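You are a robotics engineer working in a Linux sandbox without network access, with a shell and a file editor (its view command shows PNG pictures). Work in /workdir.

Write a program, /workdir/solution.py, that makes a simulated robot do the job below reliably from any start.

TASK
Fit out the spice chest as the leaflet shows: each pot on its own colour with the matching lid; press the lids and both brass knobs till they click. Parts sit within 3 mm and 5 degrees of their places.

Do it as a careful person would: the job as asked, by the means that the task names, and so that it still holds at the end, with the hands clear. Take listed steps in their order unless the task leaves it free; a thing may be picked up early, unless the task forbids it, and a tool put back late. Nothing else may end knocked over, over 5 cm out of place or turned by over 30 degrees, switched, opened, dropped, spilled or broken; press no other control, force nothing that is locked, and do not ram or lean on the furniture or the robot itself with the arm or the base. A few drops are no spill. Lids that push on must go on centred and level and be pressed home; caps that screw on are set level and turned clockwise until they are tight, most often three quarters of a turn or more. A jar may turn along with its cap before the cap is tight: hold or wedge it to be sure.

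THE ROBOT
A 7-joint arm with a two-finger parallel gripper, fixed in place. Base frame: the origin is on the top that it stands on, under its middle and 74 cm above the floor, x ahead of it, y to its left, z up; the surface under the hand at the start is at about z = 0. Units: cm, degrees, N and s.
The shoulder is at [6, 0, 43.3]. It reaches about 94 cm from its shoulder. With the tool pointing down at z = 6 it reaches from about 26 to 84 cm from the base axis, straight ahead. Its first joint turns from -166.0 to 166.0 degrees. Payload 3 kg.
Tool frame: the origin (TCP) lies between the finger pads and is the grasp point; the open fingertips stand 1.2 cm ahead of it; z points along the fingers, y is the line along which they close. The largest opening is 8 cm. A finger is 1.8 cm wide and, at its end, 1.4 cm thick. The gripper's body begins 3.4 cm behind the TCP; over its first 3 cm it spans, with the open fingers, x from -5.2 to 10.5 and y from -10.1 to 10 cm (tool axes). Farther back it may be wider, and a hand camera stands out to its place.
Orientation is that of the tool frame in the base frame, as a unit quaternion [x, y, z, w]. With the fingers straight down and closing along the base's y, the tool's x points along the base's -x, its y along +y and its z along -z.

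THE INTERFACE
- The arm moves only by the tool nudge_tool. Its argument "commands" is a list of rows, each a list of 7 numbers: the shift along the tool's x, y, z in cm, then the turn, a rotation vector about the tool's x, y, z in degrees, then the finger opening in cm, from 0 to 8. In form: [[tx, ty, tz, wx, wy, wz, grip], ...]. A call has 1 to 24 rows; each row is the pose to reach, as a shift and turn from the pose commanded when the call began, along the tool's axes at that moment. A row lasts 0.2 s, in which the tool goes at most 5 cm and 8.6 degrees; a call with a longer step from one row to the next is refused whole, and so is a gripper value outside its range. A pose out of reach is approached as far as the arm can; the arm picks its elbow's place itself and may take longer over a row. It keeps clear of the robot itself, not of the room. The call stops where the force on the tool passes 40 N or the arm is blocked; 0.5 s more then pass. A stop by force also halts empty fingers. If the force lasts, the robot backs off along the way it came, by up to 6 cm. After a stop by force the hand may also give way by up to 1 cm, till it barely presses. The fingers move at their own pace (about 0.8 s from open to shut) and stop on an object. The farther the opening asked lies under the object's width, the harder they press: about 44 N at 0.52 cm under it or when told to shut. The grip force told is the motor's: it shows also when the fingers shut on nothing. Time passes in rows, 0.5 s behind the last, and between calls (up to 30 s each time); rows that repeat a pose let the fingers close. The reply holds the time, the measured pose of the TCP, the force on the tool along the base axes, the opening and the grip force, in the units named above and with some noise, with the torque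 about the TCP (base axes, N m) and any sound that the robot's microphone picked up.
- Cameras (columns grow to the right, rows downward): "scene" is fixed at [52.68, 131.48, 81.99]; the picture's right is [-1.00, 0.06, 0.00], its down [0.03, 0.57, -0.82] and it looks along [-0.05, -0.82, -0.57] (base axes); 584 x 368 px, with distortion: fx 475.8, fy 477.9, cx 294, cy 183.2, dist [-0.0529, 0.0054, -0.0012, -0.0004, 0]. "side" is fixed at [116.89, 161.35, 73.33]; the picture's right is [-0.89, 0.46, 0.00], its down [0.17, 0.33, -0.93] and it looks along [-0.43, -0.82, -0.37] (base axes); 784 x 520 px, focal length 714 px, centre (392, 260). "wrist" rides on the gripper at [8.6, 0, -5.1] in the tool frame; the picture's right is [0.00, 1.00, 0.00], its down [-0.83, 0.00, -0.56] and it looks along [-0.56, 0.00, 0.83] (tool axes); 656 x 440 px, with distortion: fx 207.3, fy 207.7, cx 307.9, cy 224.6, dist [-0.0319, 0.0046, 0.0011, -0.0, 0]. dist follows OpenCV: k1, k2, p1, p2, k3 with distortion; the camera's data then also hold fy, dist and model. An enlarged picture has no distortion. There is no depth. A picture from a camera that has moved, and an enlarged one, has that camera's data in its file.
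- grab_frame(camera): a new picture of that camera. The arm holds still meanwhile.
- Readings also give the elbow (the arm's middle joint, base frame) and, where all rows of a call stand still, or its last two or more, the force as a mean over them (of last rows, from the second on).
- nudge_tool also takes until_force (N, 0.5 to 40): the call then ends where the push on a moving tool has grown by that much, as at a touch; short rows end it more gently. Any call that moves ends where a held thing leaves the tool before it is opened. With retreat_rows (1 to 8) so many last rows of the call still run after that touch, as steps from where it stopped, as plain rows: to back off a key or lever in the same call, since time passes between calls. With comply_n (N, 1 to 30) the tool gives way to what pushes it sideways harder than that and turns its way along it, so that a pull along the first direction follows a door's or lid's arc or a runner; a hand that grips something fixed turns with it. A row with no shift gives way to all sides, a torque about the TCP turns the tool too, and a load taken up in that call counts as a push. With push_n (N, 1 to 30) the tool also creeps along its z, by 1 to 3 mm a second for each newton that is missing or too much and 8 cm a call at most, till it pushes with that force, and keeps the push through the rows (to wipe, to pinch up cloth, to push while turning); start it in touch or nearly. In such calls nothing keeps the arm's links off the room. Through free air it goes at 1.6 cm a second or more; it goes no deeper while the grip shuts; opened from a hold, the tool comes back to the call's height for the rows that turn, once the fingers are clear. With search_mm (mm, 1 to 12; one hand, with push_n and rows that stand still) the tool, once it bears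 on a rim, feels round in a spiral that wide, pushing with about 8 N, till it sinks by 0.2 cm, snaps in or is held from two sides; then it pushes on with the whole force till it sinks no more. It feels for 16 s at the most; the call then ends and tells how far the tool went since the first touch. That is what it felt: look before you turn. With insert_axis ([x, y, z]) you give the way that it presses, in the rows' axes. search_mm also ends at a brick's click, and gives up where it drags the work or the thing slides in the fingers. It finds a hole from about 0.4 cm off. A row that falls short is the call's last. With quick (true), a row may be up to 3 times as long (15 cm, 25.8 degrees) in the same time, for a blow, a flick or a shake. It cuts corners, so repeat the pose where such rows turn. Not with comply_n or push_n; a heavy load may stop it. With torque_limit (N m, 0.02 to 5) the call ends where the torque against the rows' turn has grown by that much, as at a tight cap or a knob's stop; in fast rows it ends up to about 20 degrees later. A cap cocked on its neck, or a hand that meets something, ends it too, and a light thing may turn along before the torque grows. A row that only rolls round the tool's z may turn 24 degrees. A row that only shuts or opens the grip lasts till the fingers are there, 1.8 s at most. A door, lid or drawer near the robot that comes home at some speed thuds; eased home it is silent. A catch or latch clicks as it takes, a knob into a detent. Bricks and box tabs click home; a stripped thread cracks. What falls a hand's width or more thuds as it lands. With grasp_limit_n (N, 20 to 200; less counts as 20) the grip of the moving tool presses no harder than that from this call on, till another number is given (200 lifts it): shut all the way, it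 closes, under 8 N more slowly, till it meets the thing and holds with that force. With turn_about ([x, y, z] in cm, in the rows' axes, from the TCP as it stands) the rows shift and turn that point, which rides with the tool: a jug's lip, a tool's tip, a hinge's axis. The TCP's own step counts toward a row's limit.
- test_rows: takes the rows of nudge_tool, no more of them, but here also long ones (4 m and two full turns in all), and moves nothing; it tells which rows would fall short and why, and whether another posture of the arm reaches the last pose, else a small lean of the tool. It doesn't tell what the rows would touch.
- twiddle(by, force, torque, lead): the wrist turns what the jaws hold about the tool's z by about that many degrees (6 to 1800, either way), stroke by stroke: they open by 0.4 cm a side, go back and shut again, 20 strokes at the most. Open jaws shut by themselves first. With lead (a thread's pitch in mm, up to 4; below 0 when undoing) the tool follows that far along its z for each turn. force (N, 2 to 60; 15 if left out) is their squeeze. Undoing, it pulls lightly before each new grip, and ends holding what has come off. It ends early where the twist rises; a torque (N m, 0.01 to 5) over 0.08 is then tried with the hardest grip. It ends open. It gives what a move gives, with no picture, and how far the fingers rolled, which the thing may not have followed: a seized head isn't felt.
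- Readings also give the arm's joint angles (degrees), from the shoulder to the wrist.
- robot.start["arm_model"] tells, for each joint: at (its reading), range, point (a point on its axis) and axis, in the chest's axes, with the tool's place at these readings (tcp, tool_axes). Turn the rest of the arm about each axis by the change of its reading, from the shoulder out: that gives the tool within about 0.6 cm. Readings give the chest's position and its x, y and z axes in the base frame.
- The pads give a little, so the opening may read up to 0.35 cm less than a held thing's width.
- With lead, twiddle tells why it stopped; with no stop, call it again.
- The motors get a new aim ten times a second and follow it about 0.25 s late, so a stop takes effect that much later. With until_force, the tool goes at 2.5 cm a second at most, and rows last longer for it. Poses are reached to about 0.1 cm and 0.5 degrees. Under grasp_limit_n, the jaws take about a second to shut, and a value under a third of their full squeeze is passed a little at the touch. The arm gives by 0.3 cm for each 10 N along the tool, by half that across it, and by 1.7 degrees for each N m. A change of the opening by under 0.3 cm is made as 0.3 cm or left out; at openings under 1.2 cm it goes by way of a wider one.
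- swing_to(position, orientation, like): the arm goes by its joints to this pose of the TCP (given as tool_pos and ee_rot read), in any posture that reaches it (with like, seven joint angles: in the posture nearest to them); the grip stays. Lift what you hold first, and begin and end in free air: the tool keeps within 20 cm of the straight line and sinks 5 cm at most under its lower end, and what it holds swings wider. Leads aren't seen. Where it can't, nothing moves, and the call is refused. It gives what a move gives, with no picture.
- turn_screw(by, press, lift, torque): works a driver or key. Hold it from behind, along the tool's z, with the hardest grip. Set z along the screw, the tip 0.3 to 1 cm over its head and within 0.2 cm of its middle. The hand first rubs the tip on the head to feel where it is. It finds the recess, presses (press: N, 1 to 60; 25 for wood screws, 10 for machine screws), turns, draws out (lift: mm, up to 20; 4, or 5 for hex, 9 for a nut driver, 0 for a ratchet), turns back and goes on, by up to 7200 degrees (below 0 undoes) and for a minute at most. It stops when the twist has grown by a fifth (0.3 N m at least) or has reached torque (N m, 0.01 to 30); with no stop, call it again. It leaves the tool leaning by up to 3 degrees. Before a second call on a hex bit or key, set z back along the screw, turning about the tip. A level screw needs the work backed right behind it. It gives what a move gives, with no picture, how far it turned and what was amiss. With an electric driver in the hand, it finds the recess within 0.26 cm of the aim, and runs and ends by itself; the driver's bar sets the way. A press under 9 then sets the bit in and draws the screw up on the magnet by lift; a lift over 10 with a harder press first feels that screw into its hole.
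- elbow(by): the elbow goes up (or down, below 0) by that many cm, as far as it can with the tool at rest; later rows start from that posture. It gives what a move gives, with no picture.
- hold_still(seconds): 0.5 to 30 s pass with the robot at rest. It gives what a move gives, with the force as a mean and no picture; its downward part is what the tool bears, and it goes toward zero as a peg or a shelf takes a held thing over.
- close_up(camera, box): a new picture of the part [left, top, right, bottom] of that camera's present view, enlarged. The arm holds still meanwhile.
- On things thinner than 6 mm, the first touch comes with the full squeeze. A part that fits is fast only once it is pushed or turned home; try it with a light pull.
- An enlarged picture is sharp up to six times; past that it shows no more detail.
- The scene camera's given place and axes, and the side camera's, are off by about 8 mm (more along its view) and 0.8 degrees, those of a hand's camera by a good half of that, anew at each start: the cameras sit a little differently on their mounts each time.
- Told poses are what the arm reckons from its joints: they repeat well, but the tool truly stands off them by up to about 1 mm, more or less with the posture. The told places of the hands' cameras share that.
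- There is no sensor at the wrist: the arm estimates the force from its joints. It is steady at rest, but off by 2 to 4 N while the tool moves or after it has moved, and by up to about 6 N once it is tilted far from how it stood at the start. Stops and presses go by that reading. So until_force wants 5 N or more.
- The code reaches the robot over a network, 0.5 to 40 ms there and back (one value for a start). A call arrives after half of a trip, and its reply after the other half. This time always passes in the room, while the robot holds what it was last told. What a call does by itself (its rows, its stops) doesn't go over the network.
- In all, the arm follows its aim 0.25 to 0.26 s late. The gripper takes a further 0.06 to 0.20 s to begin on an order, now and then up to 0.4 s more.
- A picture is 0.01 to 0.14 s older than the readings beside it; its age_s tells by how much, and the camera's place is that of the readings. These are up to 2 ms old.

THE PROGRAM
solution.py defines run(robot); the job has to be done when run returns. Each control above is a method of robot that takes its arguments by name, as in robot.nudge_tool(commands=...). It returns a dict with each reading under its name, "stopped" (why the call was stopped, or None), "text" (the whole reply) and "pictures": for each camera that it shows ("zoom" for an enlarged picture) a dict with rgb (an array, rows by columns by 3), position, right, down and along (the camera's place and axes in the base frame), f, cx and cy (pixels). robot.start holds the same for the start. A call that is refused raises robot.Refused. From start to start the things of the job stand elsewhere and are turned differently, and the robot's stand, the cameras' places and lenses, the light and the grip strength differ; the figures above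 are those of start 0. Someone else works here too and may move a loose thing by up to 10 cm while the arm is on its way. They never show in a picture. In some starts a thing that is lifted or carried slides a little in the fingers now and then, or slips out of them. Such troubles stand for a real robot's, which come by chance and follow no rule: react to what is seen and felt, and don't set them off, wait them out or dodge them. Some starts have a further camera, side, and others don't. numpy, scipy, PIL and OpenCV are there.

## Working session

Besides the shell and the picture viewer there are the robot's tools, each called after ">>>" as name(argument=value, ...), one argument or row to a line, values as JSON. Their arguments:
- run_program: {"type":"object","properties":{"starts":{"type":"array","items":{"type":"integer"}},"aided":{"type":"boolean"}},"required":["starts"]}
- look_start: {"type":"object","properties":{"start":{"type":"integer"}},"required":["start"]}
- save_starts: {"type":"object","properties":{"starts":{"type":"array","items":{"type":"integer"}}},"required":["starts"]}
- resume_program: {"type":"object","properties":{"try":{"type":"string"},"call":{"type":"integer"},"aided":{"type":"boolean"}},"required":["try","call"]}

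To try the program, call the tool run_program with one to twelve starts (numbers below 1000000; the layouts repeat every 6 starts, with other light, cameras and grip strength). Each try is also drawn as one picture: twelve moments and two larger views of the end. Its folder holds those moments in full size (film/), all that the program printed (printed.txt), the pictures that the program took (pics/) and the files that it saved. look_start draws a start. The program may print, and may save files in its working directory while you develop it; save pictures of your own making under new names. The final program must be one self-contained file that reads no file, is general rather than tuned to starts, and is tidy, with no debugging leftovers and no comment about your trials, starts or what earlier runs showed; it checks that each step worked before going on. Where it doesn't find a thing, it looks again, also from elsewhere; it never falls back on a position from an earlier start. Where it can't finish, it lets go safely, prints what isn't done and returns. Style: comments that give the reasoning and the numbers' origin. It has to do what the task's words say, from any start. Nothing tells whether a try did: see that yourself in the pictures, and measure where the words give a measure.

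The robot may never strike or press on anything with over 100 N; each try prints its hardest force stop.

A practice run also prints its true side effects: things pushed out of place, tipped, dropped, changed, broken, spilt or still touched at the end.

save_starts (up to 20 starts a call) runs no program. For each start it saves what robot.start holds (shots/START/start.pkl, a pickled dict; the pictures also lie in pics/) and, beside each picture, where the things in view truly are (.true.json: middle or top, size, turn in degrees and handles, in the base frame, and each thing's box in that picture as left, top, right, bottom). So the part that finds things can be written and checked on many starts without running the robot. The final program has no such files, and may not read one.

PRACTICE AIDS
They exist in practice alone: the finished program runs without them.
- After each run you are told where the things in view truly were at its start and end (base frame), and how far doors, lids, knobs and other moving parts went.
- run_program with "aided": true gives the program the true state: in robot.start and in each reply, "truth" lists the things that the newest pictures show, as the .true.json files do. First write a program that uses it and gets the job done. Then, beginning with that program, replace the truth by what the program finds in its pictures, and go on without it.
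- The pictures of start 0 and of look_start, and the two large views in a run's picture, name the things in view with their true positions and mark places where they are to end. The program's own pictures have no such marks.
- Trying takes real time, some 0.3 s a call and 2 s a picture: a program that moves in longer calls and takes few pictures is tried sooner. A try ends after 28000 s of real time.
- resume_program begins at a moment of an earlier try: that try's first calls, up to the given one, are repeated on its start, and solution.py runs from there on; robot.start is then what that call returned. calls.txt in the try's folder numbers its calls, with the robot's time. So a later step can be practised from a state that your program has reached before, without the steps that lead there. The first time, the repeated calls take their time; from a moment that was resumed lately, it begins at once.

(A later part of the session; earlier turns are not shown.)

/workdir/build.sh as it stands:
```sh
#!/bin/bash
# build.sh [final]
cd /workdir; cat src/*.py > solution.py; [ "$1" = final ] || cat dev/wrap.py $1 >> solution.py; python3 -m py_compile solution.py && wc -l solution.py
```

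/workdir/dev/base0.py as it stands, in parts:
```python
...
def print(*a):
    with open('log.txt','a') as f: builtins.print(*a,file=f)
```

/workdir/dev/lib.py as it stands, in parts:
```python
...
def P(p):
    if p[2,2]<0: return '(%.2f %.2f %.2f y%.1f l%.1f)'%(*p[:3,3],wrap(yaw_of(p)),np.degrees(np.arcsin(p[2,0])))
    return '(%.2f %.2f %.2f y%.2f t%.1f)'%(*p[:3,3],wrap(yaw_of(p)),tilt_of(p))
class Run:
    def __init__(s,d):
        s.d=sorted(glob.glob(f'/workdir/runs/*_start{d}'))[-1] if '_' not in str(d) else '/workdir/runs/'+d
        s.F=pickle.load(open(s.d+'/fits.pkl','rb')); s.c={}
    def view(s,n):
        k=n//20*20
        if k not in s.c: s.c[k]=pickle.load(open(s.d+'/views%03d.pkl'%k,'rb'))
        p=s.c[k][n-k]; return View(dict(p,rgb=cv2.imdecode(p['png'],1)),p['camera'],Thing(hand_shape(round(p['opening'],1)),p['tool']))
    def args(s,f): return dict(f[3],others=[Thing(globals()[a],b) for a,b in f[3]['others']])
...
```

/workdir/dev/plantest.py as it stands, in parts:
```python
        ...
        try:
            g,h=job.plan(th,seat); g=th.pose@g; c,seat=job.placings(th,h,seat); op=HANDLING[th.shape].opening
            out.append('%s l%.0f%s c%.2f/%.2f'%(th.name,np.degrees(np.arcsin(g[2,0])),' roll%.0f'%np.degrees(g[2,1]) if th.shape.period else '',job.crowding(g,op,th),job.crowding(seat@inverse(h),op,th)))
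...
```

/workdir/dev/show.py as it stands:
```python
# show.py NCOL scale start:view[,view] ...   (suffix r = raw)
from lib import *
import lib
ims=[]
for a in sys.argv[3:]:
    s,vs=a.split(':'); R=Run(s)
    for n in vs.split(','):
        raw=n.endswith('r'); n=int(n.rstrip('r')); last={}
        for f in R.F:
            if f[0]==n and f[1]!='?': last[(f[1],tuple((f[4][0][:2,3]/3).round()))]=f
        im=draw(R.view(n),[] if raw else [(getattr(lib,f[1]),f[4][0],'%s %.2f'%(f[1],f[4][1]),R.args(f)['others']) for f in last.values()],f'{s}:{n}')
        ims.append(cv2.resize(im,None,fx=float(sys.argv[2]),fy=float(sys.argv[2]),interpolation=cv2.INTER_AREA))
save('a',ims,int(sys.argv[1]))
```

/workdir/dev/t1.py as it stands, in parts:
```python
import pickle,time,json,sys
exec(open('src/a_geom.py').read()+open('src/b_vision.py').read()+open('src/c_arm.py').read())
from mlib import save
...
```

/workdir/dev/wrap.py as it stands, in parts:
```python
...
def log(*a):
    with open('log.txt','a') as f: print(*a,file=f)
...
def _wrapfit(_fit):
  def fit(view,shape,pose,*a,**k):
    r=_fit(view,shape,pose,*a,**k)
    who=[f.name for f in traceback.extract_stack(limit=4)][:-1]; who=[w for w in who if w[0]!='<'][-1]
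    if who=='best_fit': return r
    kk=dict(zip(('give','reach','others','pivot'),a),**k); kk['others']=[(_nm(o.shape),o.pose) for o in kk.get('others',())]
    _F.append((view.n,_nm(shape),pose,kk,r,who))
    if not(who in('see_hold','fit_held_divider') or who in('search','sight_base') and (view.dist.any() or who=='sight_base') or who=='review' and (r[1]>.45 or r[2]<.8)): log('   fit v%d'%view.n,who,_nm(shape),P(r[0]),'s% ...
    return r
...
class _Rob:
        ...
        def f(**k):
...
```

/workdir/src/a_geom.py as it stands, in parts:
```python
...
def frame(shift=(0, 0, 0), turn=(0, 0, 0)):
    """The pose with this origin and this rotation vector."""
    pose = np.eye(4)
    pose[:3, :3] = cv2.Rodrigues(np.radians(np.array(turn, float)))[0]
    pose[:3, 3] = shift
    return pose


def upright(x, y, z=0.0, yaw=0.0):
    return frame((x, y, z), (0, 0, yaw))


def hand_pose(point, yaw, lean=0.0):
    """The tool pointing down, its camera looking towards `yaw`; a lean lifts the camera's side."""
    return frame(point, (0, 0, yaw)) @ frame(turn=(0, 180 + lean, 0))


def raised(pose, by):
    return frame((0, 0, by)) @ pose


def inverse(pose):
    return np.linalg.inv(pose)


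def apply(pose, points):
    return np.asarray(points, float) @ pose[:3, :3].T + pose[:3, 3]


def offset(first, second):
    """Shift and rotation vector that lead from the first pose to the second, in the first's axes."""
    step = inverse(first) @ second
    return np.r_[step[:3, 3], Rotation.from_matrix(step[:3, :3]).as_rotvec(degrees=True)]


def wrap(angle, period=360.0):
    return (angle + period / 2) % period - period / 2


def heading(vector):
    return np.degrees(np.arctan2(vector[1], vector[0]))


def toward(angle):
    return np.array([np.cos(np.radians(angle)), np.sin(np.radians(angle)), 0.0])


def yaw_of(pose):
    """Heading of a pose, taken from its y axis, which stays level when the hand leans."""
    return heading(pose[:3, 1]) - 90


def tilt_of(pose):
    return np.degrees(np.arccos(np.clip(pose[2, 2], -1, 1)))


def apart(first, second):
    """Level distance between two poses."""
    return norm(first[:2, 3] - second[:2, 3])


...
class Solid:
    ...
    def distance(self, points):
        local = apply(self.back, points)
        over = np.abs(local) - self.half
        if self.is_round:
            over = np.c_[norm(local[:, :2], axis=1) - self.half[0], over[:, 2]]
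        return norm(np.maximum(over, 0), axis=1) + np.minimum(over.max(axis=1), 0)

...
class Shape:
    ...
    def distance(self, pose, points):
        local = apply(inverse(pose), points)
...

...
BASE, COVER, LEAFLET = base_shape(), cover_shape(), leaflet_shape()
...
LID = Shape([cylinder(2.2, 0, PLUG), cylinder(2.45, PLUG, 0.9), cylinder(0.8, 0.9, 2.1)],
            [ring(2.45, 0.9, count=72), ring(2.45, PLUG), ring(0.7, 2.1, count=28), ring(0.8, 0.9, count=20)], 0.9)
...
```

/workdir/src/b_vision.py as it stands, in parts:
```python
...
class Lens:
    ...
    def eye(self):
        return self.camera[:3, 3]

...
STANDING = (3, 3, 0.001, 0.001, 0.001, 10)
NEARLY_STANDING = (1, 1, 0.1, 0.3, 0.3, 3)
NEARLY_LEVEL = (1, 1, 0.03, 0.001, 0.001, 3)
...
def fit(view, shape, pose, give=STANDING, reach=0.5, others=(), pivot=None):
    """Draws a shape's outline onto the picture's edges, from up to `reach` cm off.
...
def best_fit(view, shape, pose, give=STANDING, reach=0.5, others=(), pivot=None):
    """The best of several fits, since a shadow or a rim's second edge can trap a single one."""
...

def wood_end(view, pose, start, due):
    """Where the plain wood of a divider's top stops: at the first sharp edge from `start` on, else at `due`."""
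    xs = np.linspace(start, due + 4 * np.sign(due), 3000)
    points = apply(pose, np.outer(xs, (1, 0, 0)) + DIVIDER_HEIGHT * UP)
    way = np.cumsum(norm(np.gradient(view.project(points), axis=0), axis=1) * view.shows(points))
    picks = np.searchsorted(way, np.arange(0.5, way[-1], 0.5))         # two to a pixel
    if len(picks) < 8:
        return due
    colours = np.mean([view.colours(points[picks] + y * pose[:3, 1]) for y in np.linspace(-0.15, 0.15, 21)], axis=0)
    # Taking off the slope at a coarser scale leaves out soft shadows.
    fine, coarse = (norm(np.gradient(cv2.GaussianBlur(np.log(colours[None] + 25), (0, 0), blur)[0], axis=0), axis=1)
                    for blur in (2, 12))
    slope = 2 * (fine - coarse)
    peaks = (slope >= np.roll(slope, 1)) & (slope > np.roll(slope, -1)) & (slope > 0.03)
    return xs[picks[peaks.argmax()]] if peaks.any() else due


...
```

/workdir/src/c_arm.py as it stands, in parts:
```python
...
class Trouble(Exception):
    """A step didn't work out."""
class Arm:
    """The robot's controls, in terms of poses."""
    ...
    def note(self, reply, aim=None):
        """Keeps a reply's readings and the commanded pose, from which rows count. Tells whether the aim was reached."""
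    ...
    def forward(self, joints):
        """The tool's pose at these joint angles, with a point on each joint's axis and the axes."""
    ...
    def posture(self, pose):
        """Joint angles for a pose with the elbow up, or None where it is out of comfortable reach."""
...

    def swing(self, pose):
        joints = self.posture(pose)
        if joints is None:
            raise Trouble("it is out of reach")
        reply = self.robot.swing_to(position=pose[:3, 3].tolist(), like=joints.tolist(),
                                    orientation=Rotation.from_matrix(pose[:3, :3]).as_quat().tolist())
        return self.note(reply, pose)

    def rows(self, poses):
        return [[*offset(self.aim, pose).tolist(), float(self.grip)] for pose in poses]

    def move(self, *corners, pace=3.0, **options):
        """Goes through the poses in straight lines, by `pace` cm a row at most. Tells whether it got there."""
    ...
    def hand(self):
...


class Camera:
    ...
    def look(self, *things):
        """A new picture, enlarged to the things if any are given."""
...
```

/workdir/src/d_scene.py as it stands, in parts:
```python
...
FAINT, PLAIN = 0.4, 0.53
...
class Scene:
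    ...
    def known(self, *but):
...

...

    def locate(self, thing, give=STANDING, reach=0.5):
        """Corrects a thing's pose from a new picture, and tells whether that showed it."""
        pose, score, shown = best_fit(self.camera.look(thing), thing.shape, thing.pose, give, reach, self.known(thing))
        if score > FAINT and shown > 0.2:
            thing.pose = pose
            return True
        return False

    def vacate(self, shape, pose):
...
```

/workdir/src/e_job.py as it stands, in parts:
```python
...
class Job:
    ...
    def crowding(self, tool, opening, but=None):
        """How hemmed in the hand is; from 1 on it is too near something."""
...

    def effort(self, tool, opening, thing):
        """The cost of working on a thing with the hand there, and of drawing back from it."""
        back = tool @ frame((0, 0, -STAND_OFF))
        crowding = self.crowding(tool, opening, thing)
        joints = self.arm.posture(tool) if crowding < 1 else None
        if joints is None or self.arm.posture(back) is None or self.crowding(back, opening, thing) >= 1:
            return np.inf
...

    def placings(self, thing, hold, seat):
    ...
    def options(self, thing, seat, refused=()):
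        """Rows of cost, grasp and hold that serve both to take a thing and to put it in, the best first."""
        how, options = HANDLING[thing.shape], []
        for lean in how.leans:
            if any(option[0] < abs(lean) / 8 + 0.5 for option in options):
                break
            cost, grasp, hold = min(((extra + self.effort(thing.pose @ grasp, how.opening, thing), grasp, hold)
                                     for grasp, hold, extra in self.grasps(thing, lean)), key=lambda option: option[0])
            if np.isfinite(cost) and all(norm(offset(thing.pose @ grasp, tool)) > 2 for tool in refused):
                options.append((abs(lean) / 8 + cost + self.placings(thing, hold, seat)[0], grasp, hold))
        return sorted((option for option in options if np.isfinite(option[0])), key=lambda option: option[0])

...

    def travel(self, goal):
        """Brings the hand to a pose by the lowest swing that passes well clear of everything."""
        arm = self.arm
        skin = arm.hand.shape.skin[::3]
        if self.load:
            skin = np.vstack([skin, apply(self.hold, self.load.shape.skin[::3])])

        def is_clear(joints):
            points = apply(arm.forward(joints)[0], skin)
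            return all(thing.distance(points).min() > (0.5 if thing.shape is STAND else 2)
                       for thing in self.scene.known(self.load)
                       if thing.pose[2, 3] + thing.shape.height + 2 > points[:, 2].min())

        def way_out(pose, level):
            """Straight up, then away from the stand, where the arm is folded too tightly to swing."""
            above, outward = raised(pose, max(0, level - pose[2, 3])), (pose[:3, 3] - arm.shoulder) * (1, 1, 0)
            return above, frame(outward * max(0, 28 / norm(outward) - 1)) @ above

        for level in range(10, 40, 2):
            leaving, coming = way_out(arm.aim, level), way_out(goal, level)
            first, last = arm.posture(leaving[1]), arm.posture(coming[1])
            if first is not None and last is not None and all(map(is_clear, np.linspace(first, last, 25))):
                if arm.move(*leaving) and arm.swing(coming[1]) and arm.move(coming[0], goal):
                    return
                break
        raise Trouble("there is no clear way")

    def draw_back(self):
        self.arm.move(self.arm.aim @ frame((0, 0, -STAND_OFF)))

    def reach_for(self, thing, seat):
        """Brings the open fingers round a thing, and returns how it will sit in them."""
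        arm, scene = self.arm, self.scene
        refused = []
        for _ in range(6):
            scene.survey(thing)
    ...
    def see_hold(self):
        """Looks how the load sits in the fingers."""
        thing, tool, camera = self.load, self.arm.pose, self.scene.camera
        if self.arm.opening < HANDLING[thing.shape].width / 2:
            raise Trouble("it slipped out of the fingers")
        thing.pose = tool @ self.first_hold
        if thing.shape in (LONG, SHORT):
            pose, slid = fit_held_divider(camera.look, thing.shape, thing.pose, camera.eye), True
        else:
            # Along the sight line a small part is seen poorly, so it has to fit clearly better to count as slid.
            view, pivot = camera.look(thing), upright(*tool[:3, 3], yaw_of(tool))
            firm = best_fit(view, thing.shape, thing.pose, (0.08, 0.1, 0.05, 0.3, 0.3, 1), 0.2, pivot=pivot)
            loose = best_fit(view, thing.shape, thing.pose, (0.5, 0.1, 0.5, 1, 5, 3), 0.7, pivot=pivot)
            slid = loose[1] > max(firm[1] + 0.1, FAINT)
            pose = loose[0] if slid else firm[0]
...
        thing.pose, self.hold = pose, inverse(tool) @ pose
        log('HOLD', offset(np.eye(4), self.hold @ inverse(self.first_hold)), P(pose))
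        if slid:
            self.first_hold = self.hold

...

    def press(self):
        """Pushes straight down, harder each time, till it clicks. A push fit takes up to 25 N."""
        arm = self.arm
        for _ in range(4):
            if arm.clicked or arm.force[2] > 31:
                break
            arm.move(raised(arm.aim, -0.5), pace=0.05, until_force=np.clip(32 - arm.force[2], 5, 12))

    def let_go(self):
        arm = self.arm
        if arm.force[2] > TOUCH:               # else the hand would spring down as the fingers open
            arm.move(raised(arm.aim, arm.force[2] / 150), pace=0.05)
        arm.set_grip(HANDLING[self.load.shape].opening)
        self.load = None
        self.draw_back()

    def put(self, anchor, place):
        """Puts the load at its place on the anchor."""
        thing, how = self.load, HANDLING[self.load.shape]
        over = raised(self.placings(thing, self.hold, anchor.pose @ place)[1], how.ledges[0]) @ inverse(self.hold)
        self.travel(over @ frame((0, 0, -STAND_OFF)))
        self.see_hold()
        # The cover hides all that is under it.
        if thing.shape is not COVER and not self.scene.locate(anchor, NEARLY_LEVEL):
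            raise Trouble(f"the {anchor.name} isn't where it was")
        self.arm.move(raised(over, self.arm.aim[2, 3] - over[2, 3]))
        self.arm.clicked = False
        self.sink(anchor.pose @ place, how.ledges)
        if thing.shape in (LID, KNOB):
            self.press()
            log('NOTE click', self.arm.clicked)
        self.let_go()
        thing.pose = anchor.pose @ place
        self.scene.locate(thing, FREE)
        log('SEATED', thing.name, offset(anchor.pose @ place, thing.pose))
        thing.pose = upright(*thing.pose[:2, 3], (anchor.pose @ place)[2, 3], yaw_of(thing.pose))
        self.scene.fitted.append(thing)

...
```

View /workdir/pics/a.png

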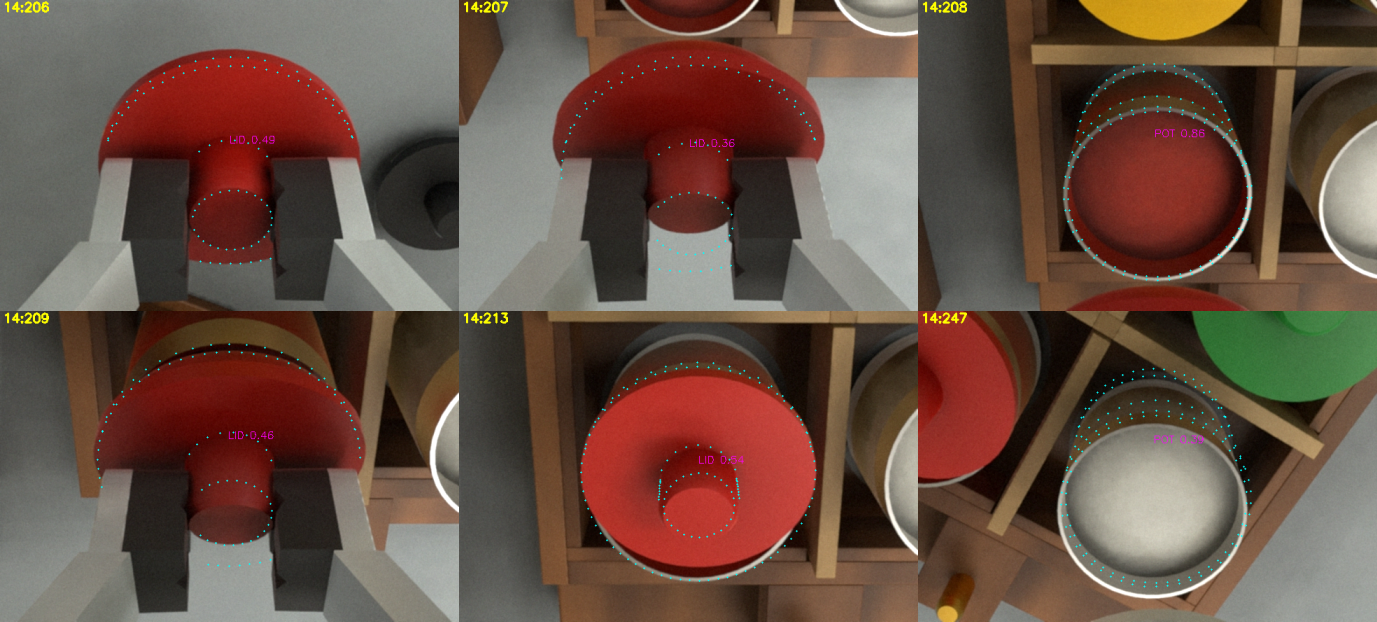

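```bash
cd /workdir; ./lg 14 | grep -B1 "SEATED.*lid" | grep fit | awk '{print $2}' | tr '\n' ' '; cd dev; python3 - <<'E'
from lib import *
R=Run('14'); b=upright(49.75,20.52,0,38.9); p=upright(46.75,13.9,6.5)
for n in range(176,248):
    v=R.view(n)
    r=best_fit(v,BASE,b,STANDING,.6); q=best_fit(v,LID,p,NEARLY_STANDING,1)
    if r[1]>.42 and r[2]>.1 or q[1]>.5 and q[2]>.25: print(n,P(r[0]),'%.2f %.2f'%r[1:],P(q[0]),'%.2f %.2f'%q[1:])
E
python3 show.py 3 0.6 14:193r,198r,200r,220r,235r,241r
```

```text
v186 v197 v213 v227 v240 184 (49.60 20.38 -0.00 y39.19 t0.0) 0.26 0.25 (46.78 13.91 6.59 y0.00 t0.0) 0.79 0.63
185 (49.75 20.47 0.00 y38.84 t0.0) 0.26 0.25 (46.78 13.92 6.55 y0.00 t0.0) 0.77 0.63
186 (49.75 20.46 0.00 y38.68 t0.0) 0.29 0.25 (46.78 13.89 6.57 y0.00 t0.1) 0.80 1.00
200 (49.71 20.54 -0.00 y38.93 t0.0) 0.41 1.00 (46.68 14.06 6.51 y-0.00 t0.0) 0.72 1.00
207 (49.82 20.96 -0.00 y37.97 t0.0) 0.47 0.15 (46.75 13.90 6.50 y0.00 t0.0) 0.00 0.00
208 (49.83 20.96 -0.00 y38.03 t0.0) 0.43 0.24 (46.75 13.90 6.50 y0.00 t0.0) 0.00 0.00
210 (49.81 20.97 0.00 y37.91 t0.0) 0.43 0.15 (46.75 13.90 6.50 y0.00 t0.0) 0.00 0.00
213 (49.83 20.96 -0.00 y38.06 t0.0) 0.45 0.21 (46.75 13.90 6.50 y0.00 t0.0) 0.00 0.00
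214 (49.89 20.90 -0.00 y37.90 t0.0) 0.46 0.43 (47.58 14.31 6.50 y-0.00 t0.0) 0.79 0.34
241 (49.92 20.94 0.00 y37.99 t0.0) 0.65 0.23 (46.75 13.90 6.50 y0.00 t0.0) 0.00 0.00
```

View /workdir/pics/a.png

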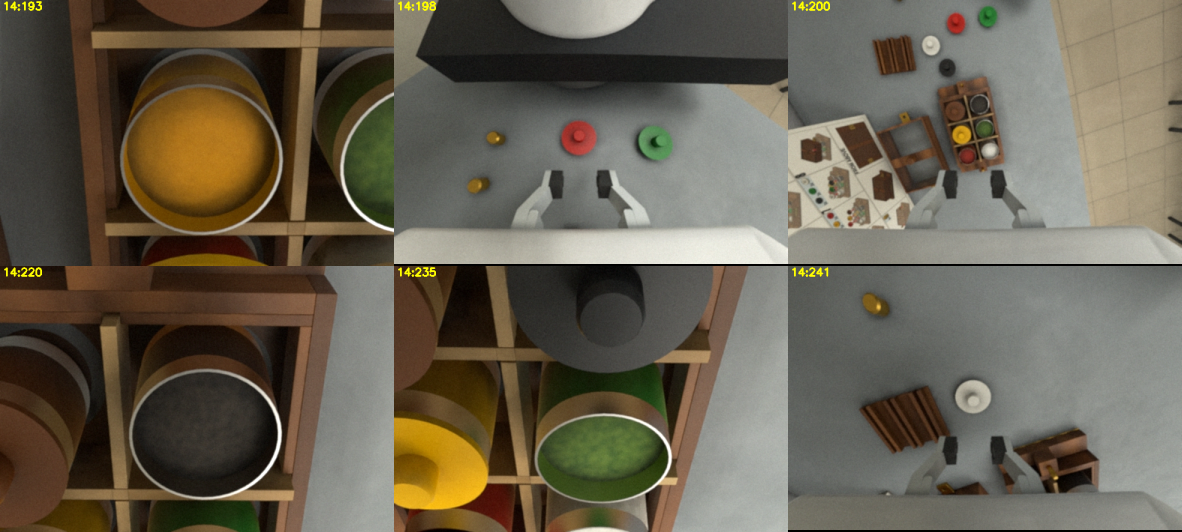

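```bash
cd /workdir/dev; cat > q4.py <<'E'
from lib import *
import re
class Rb: start=pickle.load(open('/workdir/shots/14/start.pkl','rb'))
arm=Arm(Rb)
T=open('/workdir/runs/015_start14/texts.txt').read()
J={int(m[1]):np.array(eval(m[2])) for m in re.finditer(r'^#(\d+) .*?joint angles: (\[.*?\])',T,re.S|re.M)}
a,b=J[468],J[469]; print(a,b); print(arm.posture(arm.forward(a)[0]),arm.posture(arm.forward(b)[0]))
for j in np.linspace(a,b,7): print(P(arm.forward(j)[0]),'%.1f'%tilt_of(arm.forward(j)[0]))
print(np.array([J[k] for k in range(456,470) if k in J]))
E
python3 q4.py; grep -A3 "^#469" ../runs/015_start14/texts.txt | cut -c1-300; sed -n '467,471p' ../runs/015_start14/calls.txt | cut -c1-260
```

```text
[100.8  42.3 -72.5 162.5  82.5  49.3 -19.2] [ 24.1  31.7   0.2 115.3  -3.7  42.5 -11.5]
[ 12.56   7.3    0.84 168.72  31.58  13.03  12.07] [ 24.4   31.69  -0.1  115.33  -3.46  42.47 -11.66]
(33.66 4.54 14.01 y-30.0 l9.9) 170.1
(34.60 6.36 11.40 y-18.3 l17.3) 161.9
(36.43 9.01 9.38 y-5.7 l23.7) 155.5
(39.53 12.43 8.34 y6.6 l26.8) 153.0
(44.16 16.30 8.78 y18.3 l25.1) 154.9
(50.38 20.05 11.27 y29.2 l19.0) 160.9
(57.90 22.93 16.30 y38.7 l9.7) 170.3
[[ 23.4   9.8   1.6 122.1  -0.4  69.9   0.2]
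 [ 11.6  18.8   5.8 163.6  50.3   7.2  -3.1]
 [-12.3  26.1  32.6 163.3  98.8  -6.3 -50.1]
 [ 21.2  39.5   1.5 151.8 127.4   8.7 -75.7]
 [ 21.2  39.5   1.5 151.9 127.4   8.7 -75.7]
 [-12.2  24.2  33.  165.9  89.6  -5.4 -40.1]
 [100.8  42.3 -72.5 162.5  82.5  49.3 -19.2]
 [ 24.1  31.7   0.2 115.3  -3.7  42.5 -11.5]]
#469 time_s: 501.1
tool_pos: [57.89, 22.93, 16.29]
ee_rot: [-0.33, 0.94, -0.028, -0.08]
force: [-1.2, -0.1, -1.8]
467 492.8 s close_up
468 497.6 s nudge_tool
469 501.1 s swing_to
470 502.0 s nudge_tool
471 502.0 s close_up
```

```bash
cd /workdir && python3 - <<'E'
p='src/b_vision.py'; s=open(p).read()
s=s.replace('''def wood_end(''','''def fit_held(view, shape, pose):
    """The pose of a part in the fingers, and whether it has slid or tipped from the given one."""
    tool = view.hand.pose
    pads = upright(*apply(tool, (0, 0, 0.5)), yaw_of(tool))
    firm = best_fit(view, shape, pose, (0.08, 0.1, 0.05, 0.3, 0.3, 1), 0.2, pivot=pads)
    give = (0.5, 0.2, 0.5, 2, 8, 3)
    fits = [fit(view, shape, pads @ frame((0, 0, -drop), (0, pitch, 0)) @ inverse(pads) @ pose, give, 0.3, pivot=pads)
            for drop in (-0.3, 0, 0.3, 0.6, 0.9) for pitch in (0, -5, 5, -11, 11, -18, 18, -26, 26)]
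    fits.sort(key=lambda result: -result[1])
    loose = max((fit(view, shape, result[0], give, 0.15, pivot=pads) for result in fits[:5]), key=lambda result: result[1])
    # Along the sight line a small part is seen poorly, so it has to fit clearly better to count as slid.
    slid = loose[1] > max(firm[1] + 0.08, PLAIN)
    log('   firm %.2f loose %.2f' % (firm[1], loose[1]), 'v%d' % view.n, 'SLID' * int(slid))
    return (loose if slid else firm)[0], slid


def wood_end(''')
open(p,'w').write(s)

p='src/e_job.py'; s=open(p).read()
a=s.index("            # Along the sight line a small"); b=s.index("        thing.pose, self.hold = pose, inverse(tool) @ pose")
s=s[:a]+"            pose, slid = fit_held(camera.look(thing), thing.shape, thing.pose)\n"+s[b:]
a=s.index("    def travel("); b=s.index("    def draw_back")
s=s[:a]+'''    def travel(self, goal):
        """Swings the hand to a pose by the lowest way that passes well clear of everything."""
        arm, things = self.arm, self.scene.known(self.load)
        skin = arm.hand.shape.skin[::3]
        if self.load:
            skin = np.vstack([skin, apply(self.hold, self.load.shape.skin[::2])])

        def gaps(joints):
            points = apply(arm.forward(joints)[0], skin)
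            lowest = points[:, 2].min()
            return np.array([lowest] + [thing.distance(points).min() if thing.pose[2, 3] + thing.shape.height + 3 > lowest
                                        else 3 for thing in things])

        def over(pose, level):
            """A posture above a pose; near the stand it lies farther out, where the arm is folded less tightly."""
            pose = raised(pose, max(0, level - pose[2, 3]))
            postures = (arm.posture(frame(out * toward(heading(pose[:3, 3] - arm.shoulder))) @ pose) for out in range(0, 20, 3))
            return next((joints for joints in postures if joints is not None and joints[3] < 158), None)

        last = arm.posture(goal)
        if last is None:
            raise Trouble("it is out of reach")
        # Where the way begins or ends close to something, it only must not come much closer.
        margins = np.minimum(2.0, 0.7 * np.minimum(gaps(arm.joints), gaps(last)) - 0.1)
        for level in (0, *range(10, 40, 3)):
            way = [arm.joints, *(over(pose, level) for pose in (arm.pose, goal) if pose[2, 3] < level), last]
            if all(joints is not None for joints in way) and all(
                    (gaps(joints) > margins).all() for leg in zip(way, way[1:]) for joints in np.linspace(*leg, 25)):
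                log('   way', level)
                if all(arm.swing(arm.forward(joints)[0], joints) for joints in way[1:-1]) and arm.swing(goal, last):
                    return
                break
        raise Trouble("there is no clear way")

'''+s[b:]
s=s.replace('''        joints = self.arm.posture(tool) if crowding < 1 else None
        if joints is None or self.arm.posture(back) is None or self.crowding(back, opening, thing) >= 1:
            return np.inf
        return 4 * crowding + abs(joints[6] + 45) / 500 + (joints[4] / 60) ** 2
''','''        if crowding >= 1 or self.crowding(back, opening, thing) >= 1:
            return np.inf
        return 4 * crowding + max(self.arm.strain(tool), self.arm.strain(back))
''')
s=s.replace("abs(lean) / 8 + 0.5","lean_cost + 0.5").replace("abs(lean) / 8 + cost","lean_cost + cost")
s=s.replace('''        for lean in how.leans:
''','''        for lean in how.leans:
            lean_cost = max(lean / 12, -lean / 5)          # leaning back, the camera sees things too flatly
''').replace('''lean_cost + 0.5 for option in options):
                break''','''lean_cost + 0.5 for option in options):
                continue''')
a=s.index("    def press("); b=s.index("    def let_go")
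s=s[:a]+'''    def press(self):
        """Pushes straight down, harder each time, till it clicks. A push fit takes up to 25 N."""
        for force in (16, 28, 36):
            if not self.arm.clicked:
                # The arm gives by 0.3 cm for each 10 N, and eases off by itself after a stop.
                self.arm.move(raised(self.arm.aim, -0.5 - 0.03 * force), pace=0.07, until_force=force)

'''+s[b:]
s=s.replace('''        # The cover hides all that is under it.
        if thing.shape is not COVER and not self.scene.locate(anchor, NEARLY_LEVEL):''','''        if not self.scene.locate(anchor, NEARLY_LEVEL):''')
open(p,'w').write(s)

p='src/c_arm.py'; s=open(p).read()
a=s.index("    def swing("); b=s.index("    def rows(")
s=s[:a]+'''    def strain(self, pose):
        """How awkward a pose is. With the elbow nearly shut or the wrist in line, the arm drifts into odd postures."""
        joints = self.posture(pose)
        if joints is None:
            return np.inf
        folded, in_line = max(0, joints[3] - 152) / 6, max(0, 18 - joints[5]) / 10
        return folded ** 2 + in_line ** 2 + (joints[4] / 40) ** 2 + abs(joints[6] - self.limits[6].mean()) / 500

    def swing(self, pose, joints=None):
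        """Goes to a pose by turning all joints evenly. Tells whether it got there."""
        joints = self.posture(pose) if joints is None else joints
        if joints is None:
            raise Trouble("it is out of reach")
        halfway = (self.joints + joints) / 2
        # A wide arc would stray too far from the straight line, and be refused.
        if abs(joints[0] - self.joints[0]) > 70 and not self.swing(self.forward(halfway)[0], halfway):
            return False
        reply = self.robot.swing_to(position=pose[:3, 3].tolist(), like=joints.tolist(),
                                    orientation=Rotation.from_matrix(pose[:3, :3]).as_quat().tolist())
        return self.note(reply, pose)

'''+s[b:]
open(p,'w').write(s)

p='src/d_scene.py'; s=open(p).read()
s=s.replace('''        """Corrects a thing's pose from a new picture, and tells whether that showed it."""''','''        """Corrects a thing's pose from a new picture. False if that ought to show it there, but doesn't."""''')
s=s.replace('''            thing.pose = pose
            return True
        return False
''','''            thing.pose = pose
        return score > FAINT or shown <= 0.2
''')
s=s.replace("def locate(self, thing, give=STANDING, reach=0.5):","def locate(self, thing, give=STANDING, reach=0.6):")
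open(p,'w').write(s)
p='dev/wrap.py'; s=open(p).read()
s=s.replace("if who=='best_fit': return r","if who=='best_fit' or who=='fit_held' and _fit.__name__=='fit': return r").replace("who in('see_hold',","who in('fit_held',")
open(p,'w').write(s)
p='dev/lib.py'; s=open(p).read()
s=s.replace("class Run:","def log(*a): print(*a)\nView.n=0\nclass Run:")
open(p,'w').write(s)
E
cd dev; python3 - <<'E'
from lib import *
R=Run('14'); f=[f for f in R.F if f[0]==206][0]; nom=inverse(R.view(206).hand.pose)@f[2]
for n in (206,207,209,210,211,212):
    v=R.view(n); t=time.time(); p,s=fit_held(v,LID,v.hand.pose@nom); print(offset(np.eye(4),inverse(v.hand.pose)@p@inverse(nom)),time.time()-t)
E
cd ..; sed -i 's/job.plan(th,seat)/job.plan(th,seat)/' dev/plantest.py; timeout 550 python3 dev/plantest.py 6 1 14 9 4 5 | grep -v ^PLAN | sed -e 's/ c[0-9.\/]*//g' -e 's/ divider//g' -e 's/ roll-\?0//g'
```

```text
   firm 0.86 loose 0.86 v0 
[ 0.06 -0.04  0.03 -0.01  0.02  0.01] 0.48830509185791016
   firm 0.36 loose 0.58 v0 SLID
[ 0.01 -0.    0.18  0.6  16.28 -0.17] 0.445751428604126
   firm 0.32 loose 0.71 v0 SLID
[ 0.2  -0.1   0.01 -0.01 17.88 -0.  ] 0.4381277561187744
   firm 0.33 loose 0.69 v0 SLID
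[ 0.19 -0.05 -0.01 -0.06 18.2   0.12] 0.4467029571533203
   firm 0.32 loose 0.69 v0 SLID
[ 0.17 -0.07  0.01 -0.01 17.88  0.13] 0.4593837261199951
   firm 0.32 loose 0.70 v0 SLID
[ 0.2  -0.07 -0.02 -0.01 16.53  0.1 ] 0.44652414321899414
6 79s long l-0 roll4; first short l-0 roll4; second short l-0 roll4; brown pot l20; yellow pot l-0; red pot l-0; black pot l10; green pot l10; white pot l-0; brown lid l20; yellow lid l28; red lid l42; black lid l20; green lid l35; white lid l28;over l-0; first knob l35; second knob l-10
1 79s long l-0 roll4; first short l-0 roll7; second short l-0 roll7; brown pot l10; yellow pot l10; red pot l10; black pot l20; green pot l10; white pot l10; brown lid l28; yellow lid l28; red lid l54; black lid l20; green lid l35; white lid l28;over l10; first knob l28; second knob l-20
14 69s long l-0 roll-10; first short l-0 roll7; second short l-0 roll10; brown pot l28; yellow pot l-0; red pot l-0; black pot l10; green pot l10; white pot l-0; brown lid l20; yellow lid l35; red lid l48; black lid l20; green lid l42; white lid l28;over l-0; first knob l35; second knob l10
9 80s long l-0 roll10; first short l-0 roll7; second short l-0 roll10; brown pot l20; yellow pot l-0; red pot l-0; black pot l10; green pot l10; white pot l35; brown lid l20; yellow lid l28; red lid l48; black lid l20; green lid l20; white lid l28;over l-0; first knob FAIL; second knob l10
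4 69s long l-0 roll10; first short l-0 roll7; second short l-0 roll10; brown pot l28; yellow pot l-0; red pot l-0; black pot l10; green pot l10; white pot l-0; brown lid l20; yellow lid l28; red lid l42; black lid l20; green lid l35; white lid l28;over l-0; first knob FAIL; second knob FAIL
5 69s long l-0 roll7; first short l-0 roll4; second short l-0 roll10; brown pot l10; yellow pot l-0; red pot l10; black pot l10; green pot l10; white pot l10; brown lid l20; yellow lid l28; red lid l42; black lid l20; green lid l28; white lid l20;over l-0; first knob FAIL; second knob l10
```

```bash
cd /workdir/dev; python3 - <<'E'
from lib import *
import re
class Rb: start=pickle.load(open('/workdir/shots/14/start.pkl','rb'))
arm=Arm(Rb)
for lean in (0,10,20,28):
    print(lean,*[ (r,None if j is None else j[[1,3,5]].round().astype(int).tolist()) for r in (20,25,30,35,40,45) for j in [arm.posture(hand_pose((6+r,0,3),0,lean))]])
# axes alignment of j5 and j7
for j6 in (-30,-15,0,15,30):
    a=arm.forward(np.array([0,30,0,150,0,j6,0.]))[2]; print(j6,round(np.degrees(np.arccos(a[4]@a[6])),1),end='; ')
print()
for run in('015_start14','015_start4','012_start1'):
    T=open(f'/workdir/runs/{run}/texts.txt').read()
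    J={int(m[1]):np.array(eval(m[2])) for m in re.finditer(r'^#(\d+) .*?joint angles: (\[.*?\])',T,re.S|re.M)}
    last=None
    for k,j in J.items():
        p=arm.forward(j)[0]
        if j[5]<18 and p[2,3]<6 and (last is None or apart(p,last)>1): print(run,k,P(p),j.round().astype(int)); last=p
E
```

```text
0 (20, None) (25, [42, 167, -28]) (30, [39, 161, -20]) (35, [38, 154, -12]) (40, [39, 146, -5]) (45, [41, 138, 2])
10 (20, [40, 170, -19]) (25, [37, 164, -10]) (30, [36, 157, -2]) (35, [36, 149, 5]) (40, [38, 141, 11]) (45, [41, 132, 17])
20 (20, [36, 166, -1]) (25, [34, 159, 7]) (30, [35, 151, 14]) (35, [36, 143, 20]) (40, [39, 135, 26]) (45, [42, 125, 33])
28 (20, [35, 162, 12]) (25, [35, 154, 19]) (30, [36, 146, 26]) (35, [38, 138, 32]) (40, [41, 129, 38]) (45, [45, 119, 44])
-30 30.0; -15 15.0; 0 0.0; 15 15.0; 30 30.0; 
015_start14 53 (42.27 -12.50 3.54 y31.6 l0.1) [-20  38  -1 149  -5  -6 -47]
015_start14 87 (49.54 20.55 5.40 y39.2 l0.1) [ 24  38   0 134  -1   8 -13]
015_start14 101 (43.05 -7.36 3.47 y31.4 l0.1) [-11  38  -1 150  -4  -8 -40]
015_start14 142 (45.08 21.07 5.46 y129.4 l-0.1) [ 27  36   0 141  -3   3 -99]
015_start14 156 (40.89 -4.01 3.56 y31.8 l-0.2) [ -6  37   0 154  -1 -12 -37]
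015_start14 193 (50.10 25.15 5.42 y129.1 l-0.1) [ 29  40   0 129  -1  11 -99]
015_start14 387 (31.93 25.92 2.34 y-0.0 l-0.1) [ 45  40   0 150   0 -11  45]
015_start14 420 (27.90 -6.87 2.42 y15.1 l9.8) [  8  44 -27 162 -45 -20  14]
015_start14 462 (25.42 3.94 2.41 y-30.0 l9.9) [ 21  40   2 152 127   9 -76]
015_start14 498 (36.87 6.18 2.30 y29.9 l0.1) [ 12  40  -1 158  -2 -18 -17]
015_start14 539 (20.26 11.24 2.48 y-165.1 l-20.0) [  21   39   15  167   25   -7 -186]
015_start14 575 (33.49 -0.18 2.45 y15.0 l10.1) [  6  38  -9 159 -20  -7   4]
015_start4 46 (41.84 -13.48 3.45 y35.0 l0.3) [-20  38  -1 149  -2  -6 -54]
015_start4 80 (48.51 20.11 5.46 y45.2 l0.3) [ 25  37   0 136  -2   7 -18]
015_start4 94 (42.14 -8.54 3.50 y34.9 l0.2) [-13  37  -1 151  -5  -8 -44]
015_start4 123 (44.44 20.12 5.46 y134.9 l0.1) [  27   36    0  143   -2    2 -106]
015_start4 137 (40.02 -5.23 3.59 y34.8 l-0.2) [ -9  37  -1 155  -2 -12 -42]
015_start4 166 (49.04 24.68 5.44 y134.8 l0.1) [  29   39    1  132   -3    9 -102]
015_start4 360 (35.65 26.74 2.25 y-30.0 l-0.1) [ 42  40   0 145   2  -6  70]
015_start4 393 (27.25 -7.41 2.39 y15.2 l10.0) [ 10  46 -30 162 -49 -22  17]
015_start4 426 (18.71 14.08 2.54 y14.9 l27.9) [ 30  37  14 162  34   8  -7]
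012_start1 54 (21.71 -41.17 3.57 y-177.5 l0.3) [-66  40   0 141  13  -5  99]
012_start1 79 (39.86 -20.51 5.01 y1.1 l0.3) [-31  35   0 148  -4  -3 -29]
012_start1 88 (23.43 -37.24 3.54 y2.6 l0.0) [-65  38   0 145  -3  -3 -65]
012_start1 142 (37.14 -18.07 5.04 y91.0 l-0.3) [ -31   34   -2  154   -8   -8 -114]
012_start1 151 (23.24 -33.17 3.50 y2.5 l-0.2) [-63  38   0 151  -1  -8 -64]
012_start1 231 (43.70 -17.94 5.02 y90.9 l-0.7) [ -28   36    1  145   -4    0 -114]
012_start1 276 (56.01 -3.00 4.85 y45.0 l0.1) [ -3  40   0 130   0  10 -49]
012_start1 408 (28.47 -6.00 2.38 y-44.8 l9.9) [-46  48  34 158  64 -23 -35]
```

```bash
cd /workdir && python3 - <<'E'
p='src/c_arm.py'; s=open(p).read()
s=s.replace("With the elbow nearly shut or the wrist in line, the arm","With the elbow nearly shut or the forearm twisted, the arm")
s=s.replace('''        folded, in_line = max(0, joints[3] - 152) / 6, max(0, 18 - joints[5]) / 10
        return folded ** 2 + in_line ** 2 + (joints[4] / 40) ** 2 + abs(joints[6] - self.limits[6].mean()) / 500
''','''        folded, twisted = max(0, joints[3] - 154) / 5, joints[4] / 30
        return folded ** 2 + twisted ** 2 + abs(joints[6] - self.limits[6].mean()) / 500
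''')
open(p,'w').write(s)
E
(timeout 550 python3 dev/plantest.py 6 1 14 > /tmp/p1 & timeout 550 python3 dev/plantest.py 9 4 5 >/tmp/p2; wait; cat /tmp/p1 /tmp/p2) | grep -v ^PLAN | sed -e 's/ c[0-9][0-9.\/]*//g' -e 's/ divider//g' -e 's/ roll-\?0//g'; ./build.sh
```

```text
6 65s long l-0; first short l-0; second short l-0; brown pot l20; yellow pot l-0; red pot l-0; black pot l-0; green pot l-0; white pot l-0; brown lid l10; yellow lid l28; red lid l42; black lid l10; green lid l35; white lid l28; cover l-0; first knob l35; second knob l-10
1 77s long l-0 roll4; first short l-0; second short l-0; brown pot l10; yellow pot l-0; red pot l-0; black pot l10; green pot l-0; white pot l-0; brown lid l28; yellow lid l28; red lid l54; black lid l20; green lid l35; white lid l20; cover l-0; first knob l28; second knob l-10
14 56s long l-0; first short l-0; second short l-0; brown pot l28; yellow pot l-0; red pot l-0; black pot l-0; green pot l-0; white pot l-0; brown lid l-0; yellow lid l28; red lid l48; black lid l10; green lid l42; white lid l20; cover l-0; first knob l35; second knob l10
9 68s long l-0; first short l-0 roll4; second short l-0; brown pot l20; yellow pot l-0; red pot l-0; black pot l-0; green pot l-0; white pot l35; brown lid l20; yellow lid l28; red lid l48; black lid l10; green lid l20; white lid l20; cover l-0; first knob FAIL; second knob l10
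4 57s long l-0; first short l-0; second short l-0; brown pot l28; yellow pot l-0; red pot l-0; black pot l-0; green pot l-0; white pot l-0; brown lid l-0; yellow lid l28; red lid l42; black lid l10; green lid l35; white lid l20; cover l-0; first knob FAIL; second knob FAIL
5 60s long l-0; first short l-0; second short l-0; brown pot l10; yellow pot l-0; red pot l10; black pot l-0; green pot l-0; white pot l10; brown lid l10; yellow lid l28; red lid l42; black lid l10; green lid l28; white lid l20; cover l-0; first knob FAIL; second knob l10
1314 solution.py
```

>>> run_program(
  starts=[14,4,1],
)

```text
start 14: the program ran to its end; ended at 703 s after 577 calls; force stops 0; side effects: sc knob0 is still touched; picture: runs/016_start14/film.png
truly, at the start (base frame, cm): teak chest base middle [49.7, 20.6, 3.0], turned -141.0 degrees; long divider middle [42.4, -12.4, 2.1], turned -148.0 degrees; short divider middle [38.2, -5.6, 2.1], turned -148.0 degrees; short divider middle [40.3, -9.0, 2.1], turned -148.0 degrees; brown spice pot middle [79.6, 41.7, 2.5], turned -165.0 degrees; red spice pot middle [76.7, 25.5, 2.5], turned -120.0 degrees; yellow spice pot middle [60.1, 39.8, 2.5], turned -133.0 degrees; green spice pot middle [64.1, 33.3, 2.5], turned -148.0 degrees; black spice pot middle [53.0, 47.9, 2.5], turned -105.0 degrees; chest cover middle [64.9, 7.9, 3.9], turned -137.0 degrees; white spice pot middle [61.2, 54.8, 2.5], turned -130.0 degrees; red pot lid middle [19.4, 0.3, 1.1], turned -148.0 degrees; brown pot lid middle [31.9, 26.0, 1.1], turned -164.0 degrees; white pot lid middle [33.4, -0.2, 1.1], turned -124.0 degrees; green pot lid middle [20.1, 11.2, 1.1], turned -170.0 degrees; black pot lid middle [36.9, 6.3, 1.1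], turned -131.0 degrees
truly, at the end (base frame, cm): teak chest base middle [49.7, 20.6, 3.0], turned -141.0 degrees; long divider middle [49.7, 20.6, 3.6], turned -141.0 degrees; short divider middle [52.2, 22.6, 3.6], turned -51.0 degrees; short divider middle [47.2, 18.6, 3.6], turned -51.0 degrees; brown spice pot middle [46.7, 14.1, 4.5], turned 9.0 degrees; red spice pot middle [57.0, 22.3, 4.5], turned -140.0 degrees; yellow spice pot middle [51.9, 18.2, 4.5], turned 176.0 degrees; green spice pot middle [47.7, 23.2, 4.5], turned -139.0 degrees; black spice pot middle [42.5, 19.1, 4.5], turned -66.0 degrees; chest cover middle [49.7, 20.6, 8.1], turned -141.0 degrees; white spice pot middle [52.7, 27.3, 4.5], turned -136.0 degrees; red pot lid middle [57.0, 22.3, 7.5], turned -124.0 degrees; brown pot lid middle [46.7, 14.1, 7.5], turned -96.0 degrees; white pot lid middle [52.7, 27.3, 7.5], turned -86.0 degrees; green pot lid middle [47.7, 23.2, 7.5], turned -161.0 degrees; black pot lid middle [42.5, 19.1, 7.5], turned -124.0 degrees
<run_path>.Trouble: it won't go down

start 4: the program ran to its end; ended at 706 s after 549 calls; force stops 0; side effects: none; picture: runs/016_start4/film.png
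truly, at the start (base frame, cm): teak chest base middle [48.8, 20.3, 3.0], turned -135.0 degrees; long divider middle [42.1, -13.3, 2.1], turned -145.0 degrees; short divider middle [37.5, -6.7, 2.1], turned -145.0 degrees; short divider middle [39.8, -10.0, 2.1], turned -145.0 degrees; brown spice pot middle [77.8, 45.1, 2.5], turned -119.0 degrees; red spice pot middle [73.4, 36.3, 2.5], turned -104.0 degrees; yellow spice pot middle [53.1, 41.7, 2.5], turned -144.0 degrees; green spice pot middle [59.4, 38.0, 2.5], turned -135.0 degrees; black spice pot middle [67.0, 41.4, 2.5], turned -138.0 degrees; chest cover middle [63.3, 10.5, 3.9], turned -139.0 degrees; white spice pot middle [64.1, 50.7, 2.5], turned -133.0 degrees; red pot lid middle [18.6, 14.1, 1.1], turned -167.0 degrees; brown pot lid middle [35.6, 26.8, 1.1], turned -168.0 degrees; white pot lid middle [32.6, 0.2, 1.1], turned -130.0 degrees; green pot lid middle [24.9, 3.2, 1.1], turned -113.0 degrees; black pot lid middle [39.3, 4.2, 1.1], turned -132.0 degrees
truly, at the end (base frame, cm): teak chest base middle [48.8, 20.3, 3.0], turned -135.0 degrees; long divider middle [48.8, 20.3, 3.6], turned -135.0 degrees; short divider middle [51.1, 22.6, 3.6], turned -45.0 degrees; short divider middle [46.5, 18.1, 3.6], turned -45.0 degrees; brown spice pot middle [46.6, 13.5, 4.5], turned 61.0 degrees; red spice pot middle [55.8, 22.6, 4.5], turned -119.0 degrees; yellow spice pot middle [51.2, 18.1, 4.5], turned 155.0 degrees; green spice pot middle [46.6, 22.8, 4.5], turned -120.0 degrees; black spice pot middle [41.9, 18.1, 4.5], turned -78.0 degrees; chest cover middle [48.8, 20.3, 8.1], turned -135.0 degrees; white spice pot middle [51.2, 27.3, 4.5], turned -134.0 degrees; red pot lid middle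 [55.8, 22.6, 7.5], turned -166.0 degrees; brown pot lid middle [46.6, 13.5, 7.5], turned -78.0 degrees; white pot lid middle [51.2, 27.3, 7.5], turned -115.0 degrees; green pot lid middle [46.6, 22.8, 7.5], turned -83.0 degrees; black pot lid middle [41.9, 18.1, 7.5], turned -132.0 degrees
<run_path>.Trouble: there is no room for the hand

start 1: the program ran to its end; ended at 805 s after 636 calls; force stops 0; side effects: none; picture: runs/016_start1/film.png
truly, at the start (base frame, cm): teak chest base middle [40.4, -20.5, 3.0], turned -179.0 degrees; long divider middle [21.1, -41.3, 2.1], turned -178.0 degrees; short divider middle [20.7, -33.3, 2.1], turned -178.0 degrees; short divider middle [20.9, -37.3, 2.1], turned -178.0 degrees; brown spice pot middle [78.9, -31.6, 2.5], turned -164.0 degrees; red spice pot middle [69.9, -31.3, 2.5], turned -166.0 degrees; yellow spice pot middle [56.0, -3.0, 2.5], turned -161.0 degrees; green spice pot middle [60.8, -16.1, 2.5], turned 178.0 degrees; black spice pot middle [68.7, -9.9, 2.5], turned -179.0 degrees; chest cover middle [50.7, -38.2, 3.9], turned 180.0 degrees; white spice pot middle [79.6, -15.2, 2.5], turned 153.0 degrees; red pot lid middle [17.1, -6.3, 1.1], turned -171.0 degrees; brown pot lid middle [28.5, -5.9, 1.1], turned 174.0 degrees; white pot lid middle [10.6, -27.4, 1.1], turned -167.0 degrees; green pot lid middle [17.7, -14.6, 1.1], turned -143.0 degrees; black pot lid middle [20.8, -23.9, 1.1], turned -174.0 degrees
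truly, at the end (base frame, cm): teak chest base middle [40.5, -20.5, 3.0], turned -179.0 degrees; long divider middle [40.5, -20.5, 3.6], turned 1.0 degrees; short divider middle [43.7, -20.4, 3.6], turned -89.0 degrees; short divider middle [37.2, -20.6, 3.6], turned 91.0 degrees; brown spice pot middle [34.2, -23.9, 4.5], turned 18.0 degrees; red spice pot middle [47.1, -23.6, 4.5], turned -180.0 degrees; yellow spice pot middle [40.6, -23.7, 4.5], turned 155.0 degrees; green spice pot middle [40.5, -17.2, 4.5], turned -166.0 degrees; black spice pot middle [34.0, -17.4, 4.5], turned 123.0 degrees; chest cover middle [40.4, -20.5, 8.1], turned -179.0 degrees; white spice pot middle [47.1, -17.1, 4.5], turned 169.0 degrees; red pot lid middle [47.1, -23.6, 7.5], turned 176.0 degrees; brown pot lid middle [34.2, -23.9, 7.5], turned 160.0 degrees; white pot lid middle [47.1, -17.1, 7.5], turned -107.0 degrees; green pot lid middle [40.5, -17.2, 7.5], turned -112.0 degrees; black pot lid middle [34.0, -17.4, 7.5], turned -173.0 degrees
```

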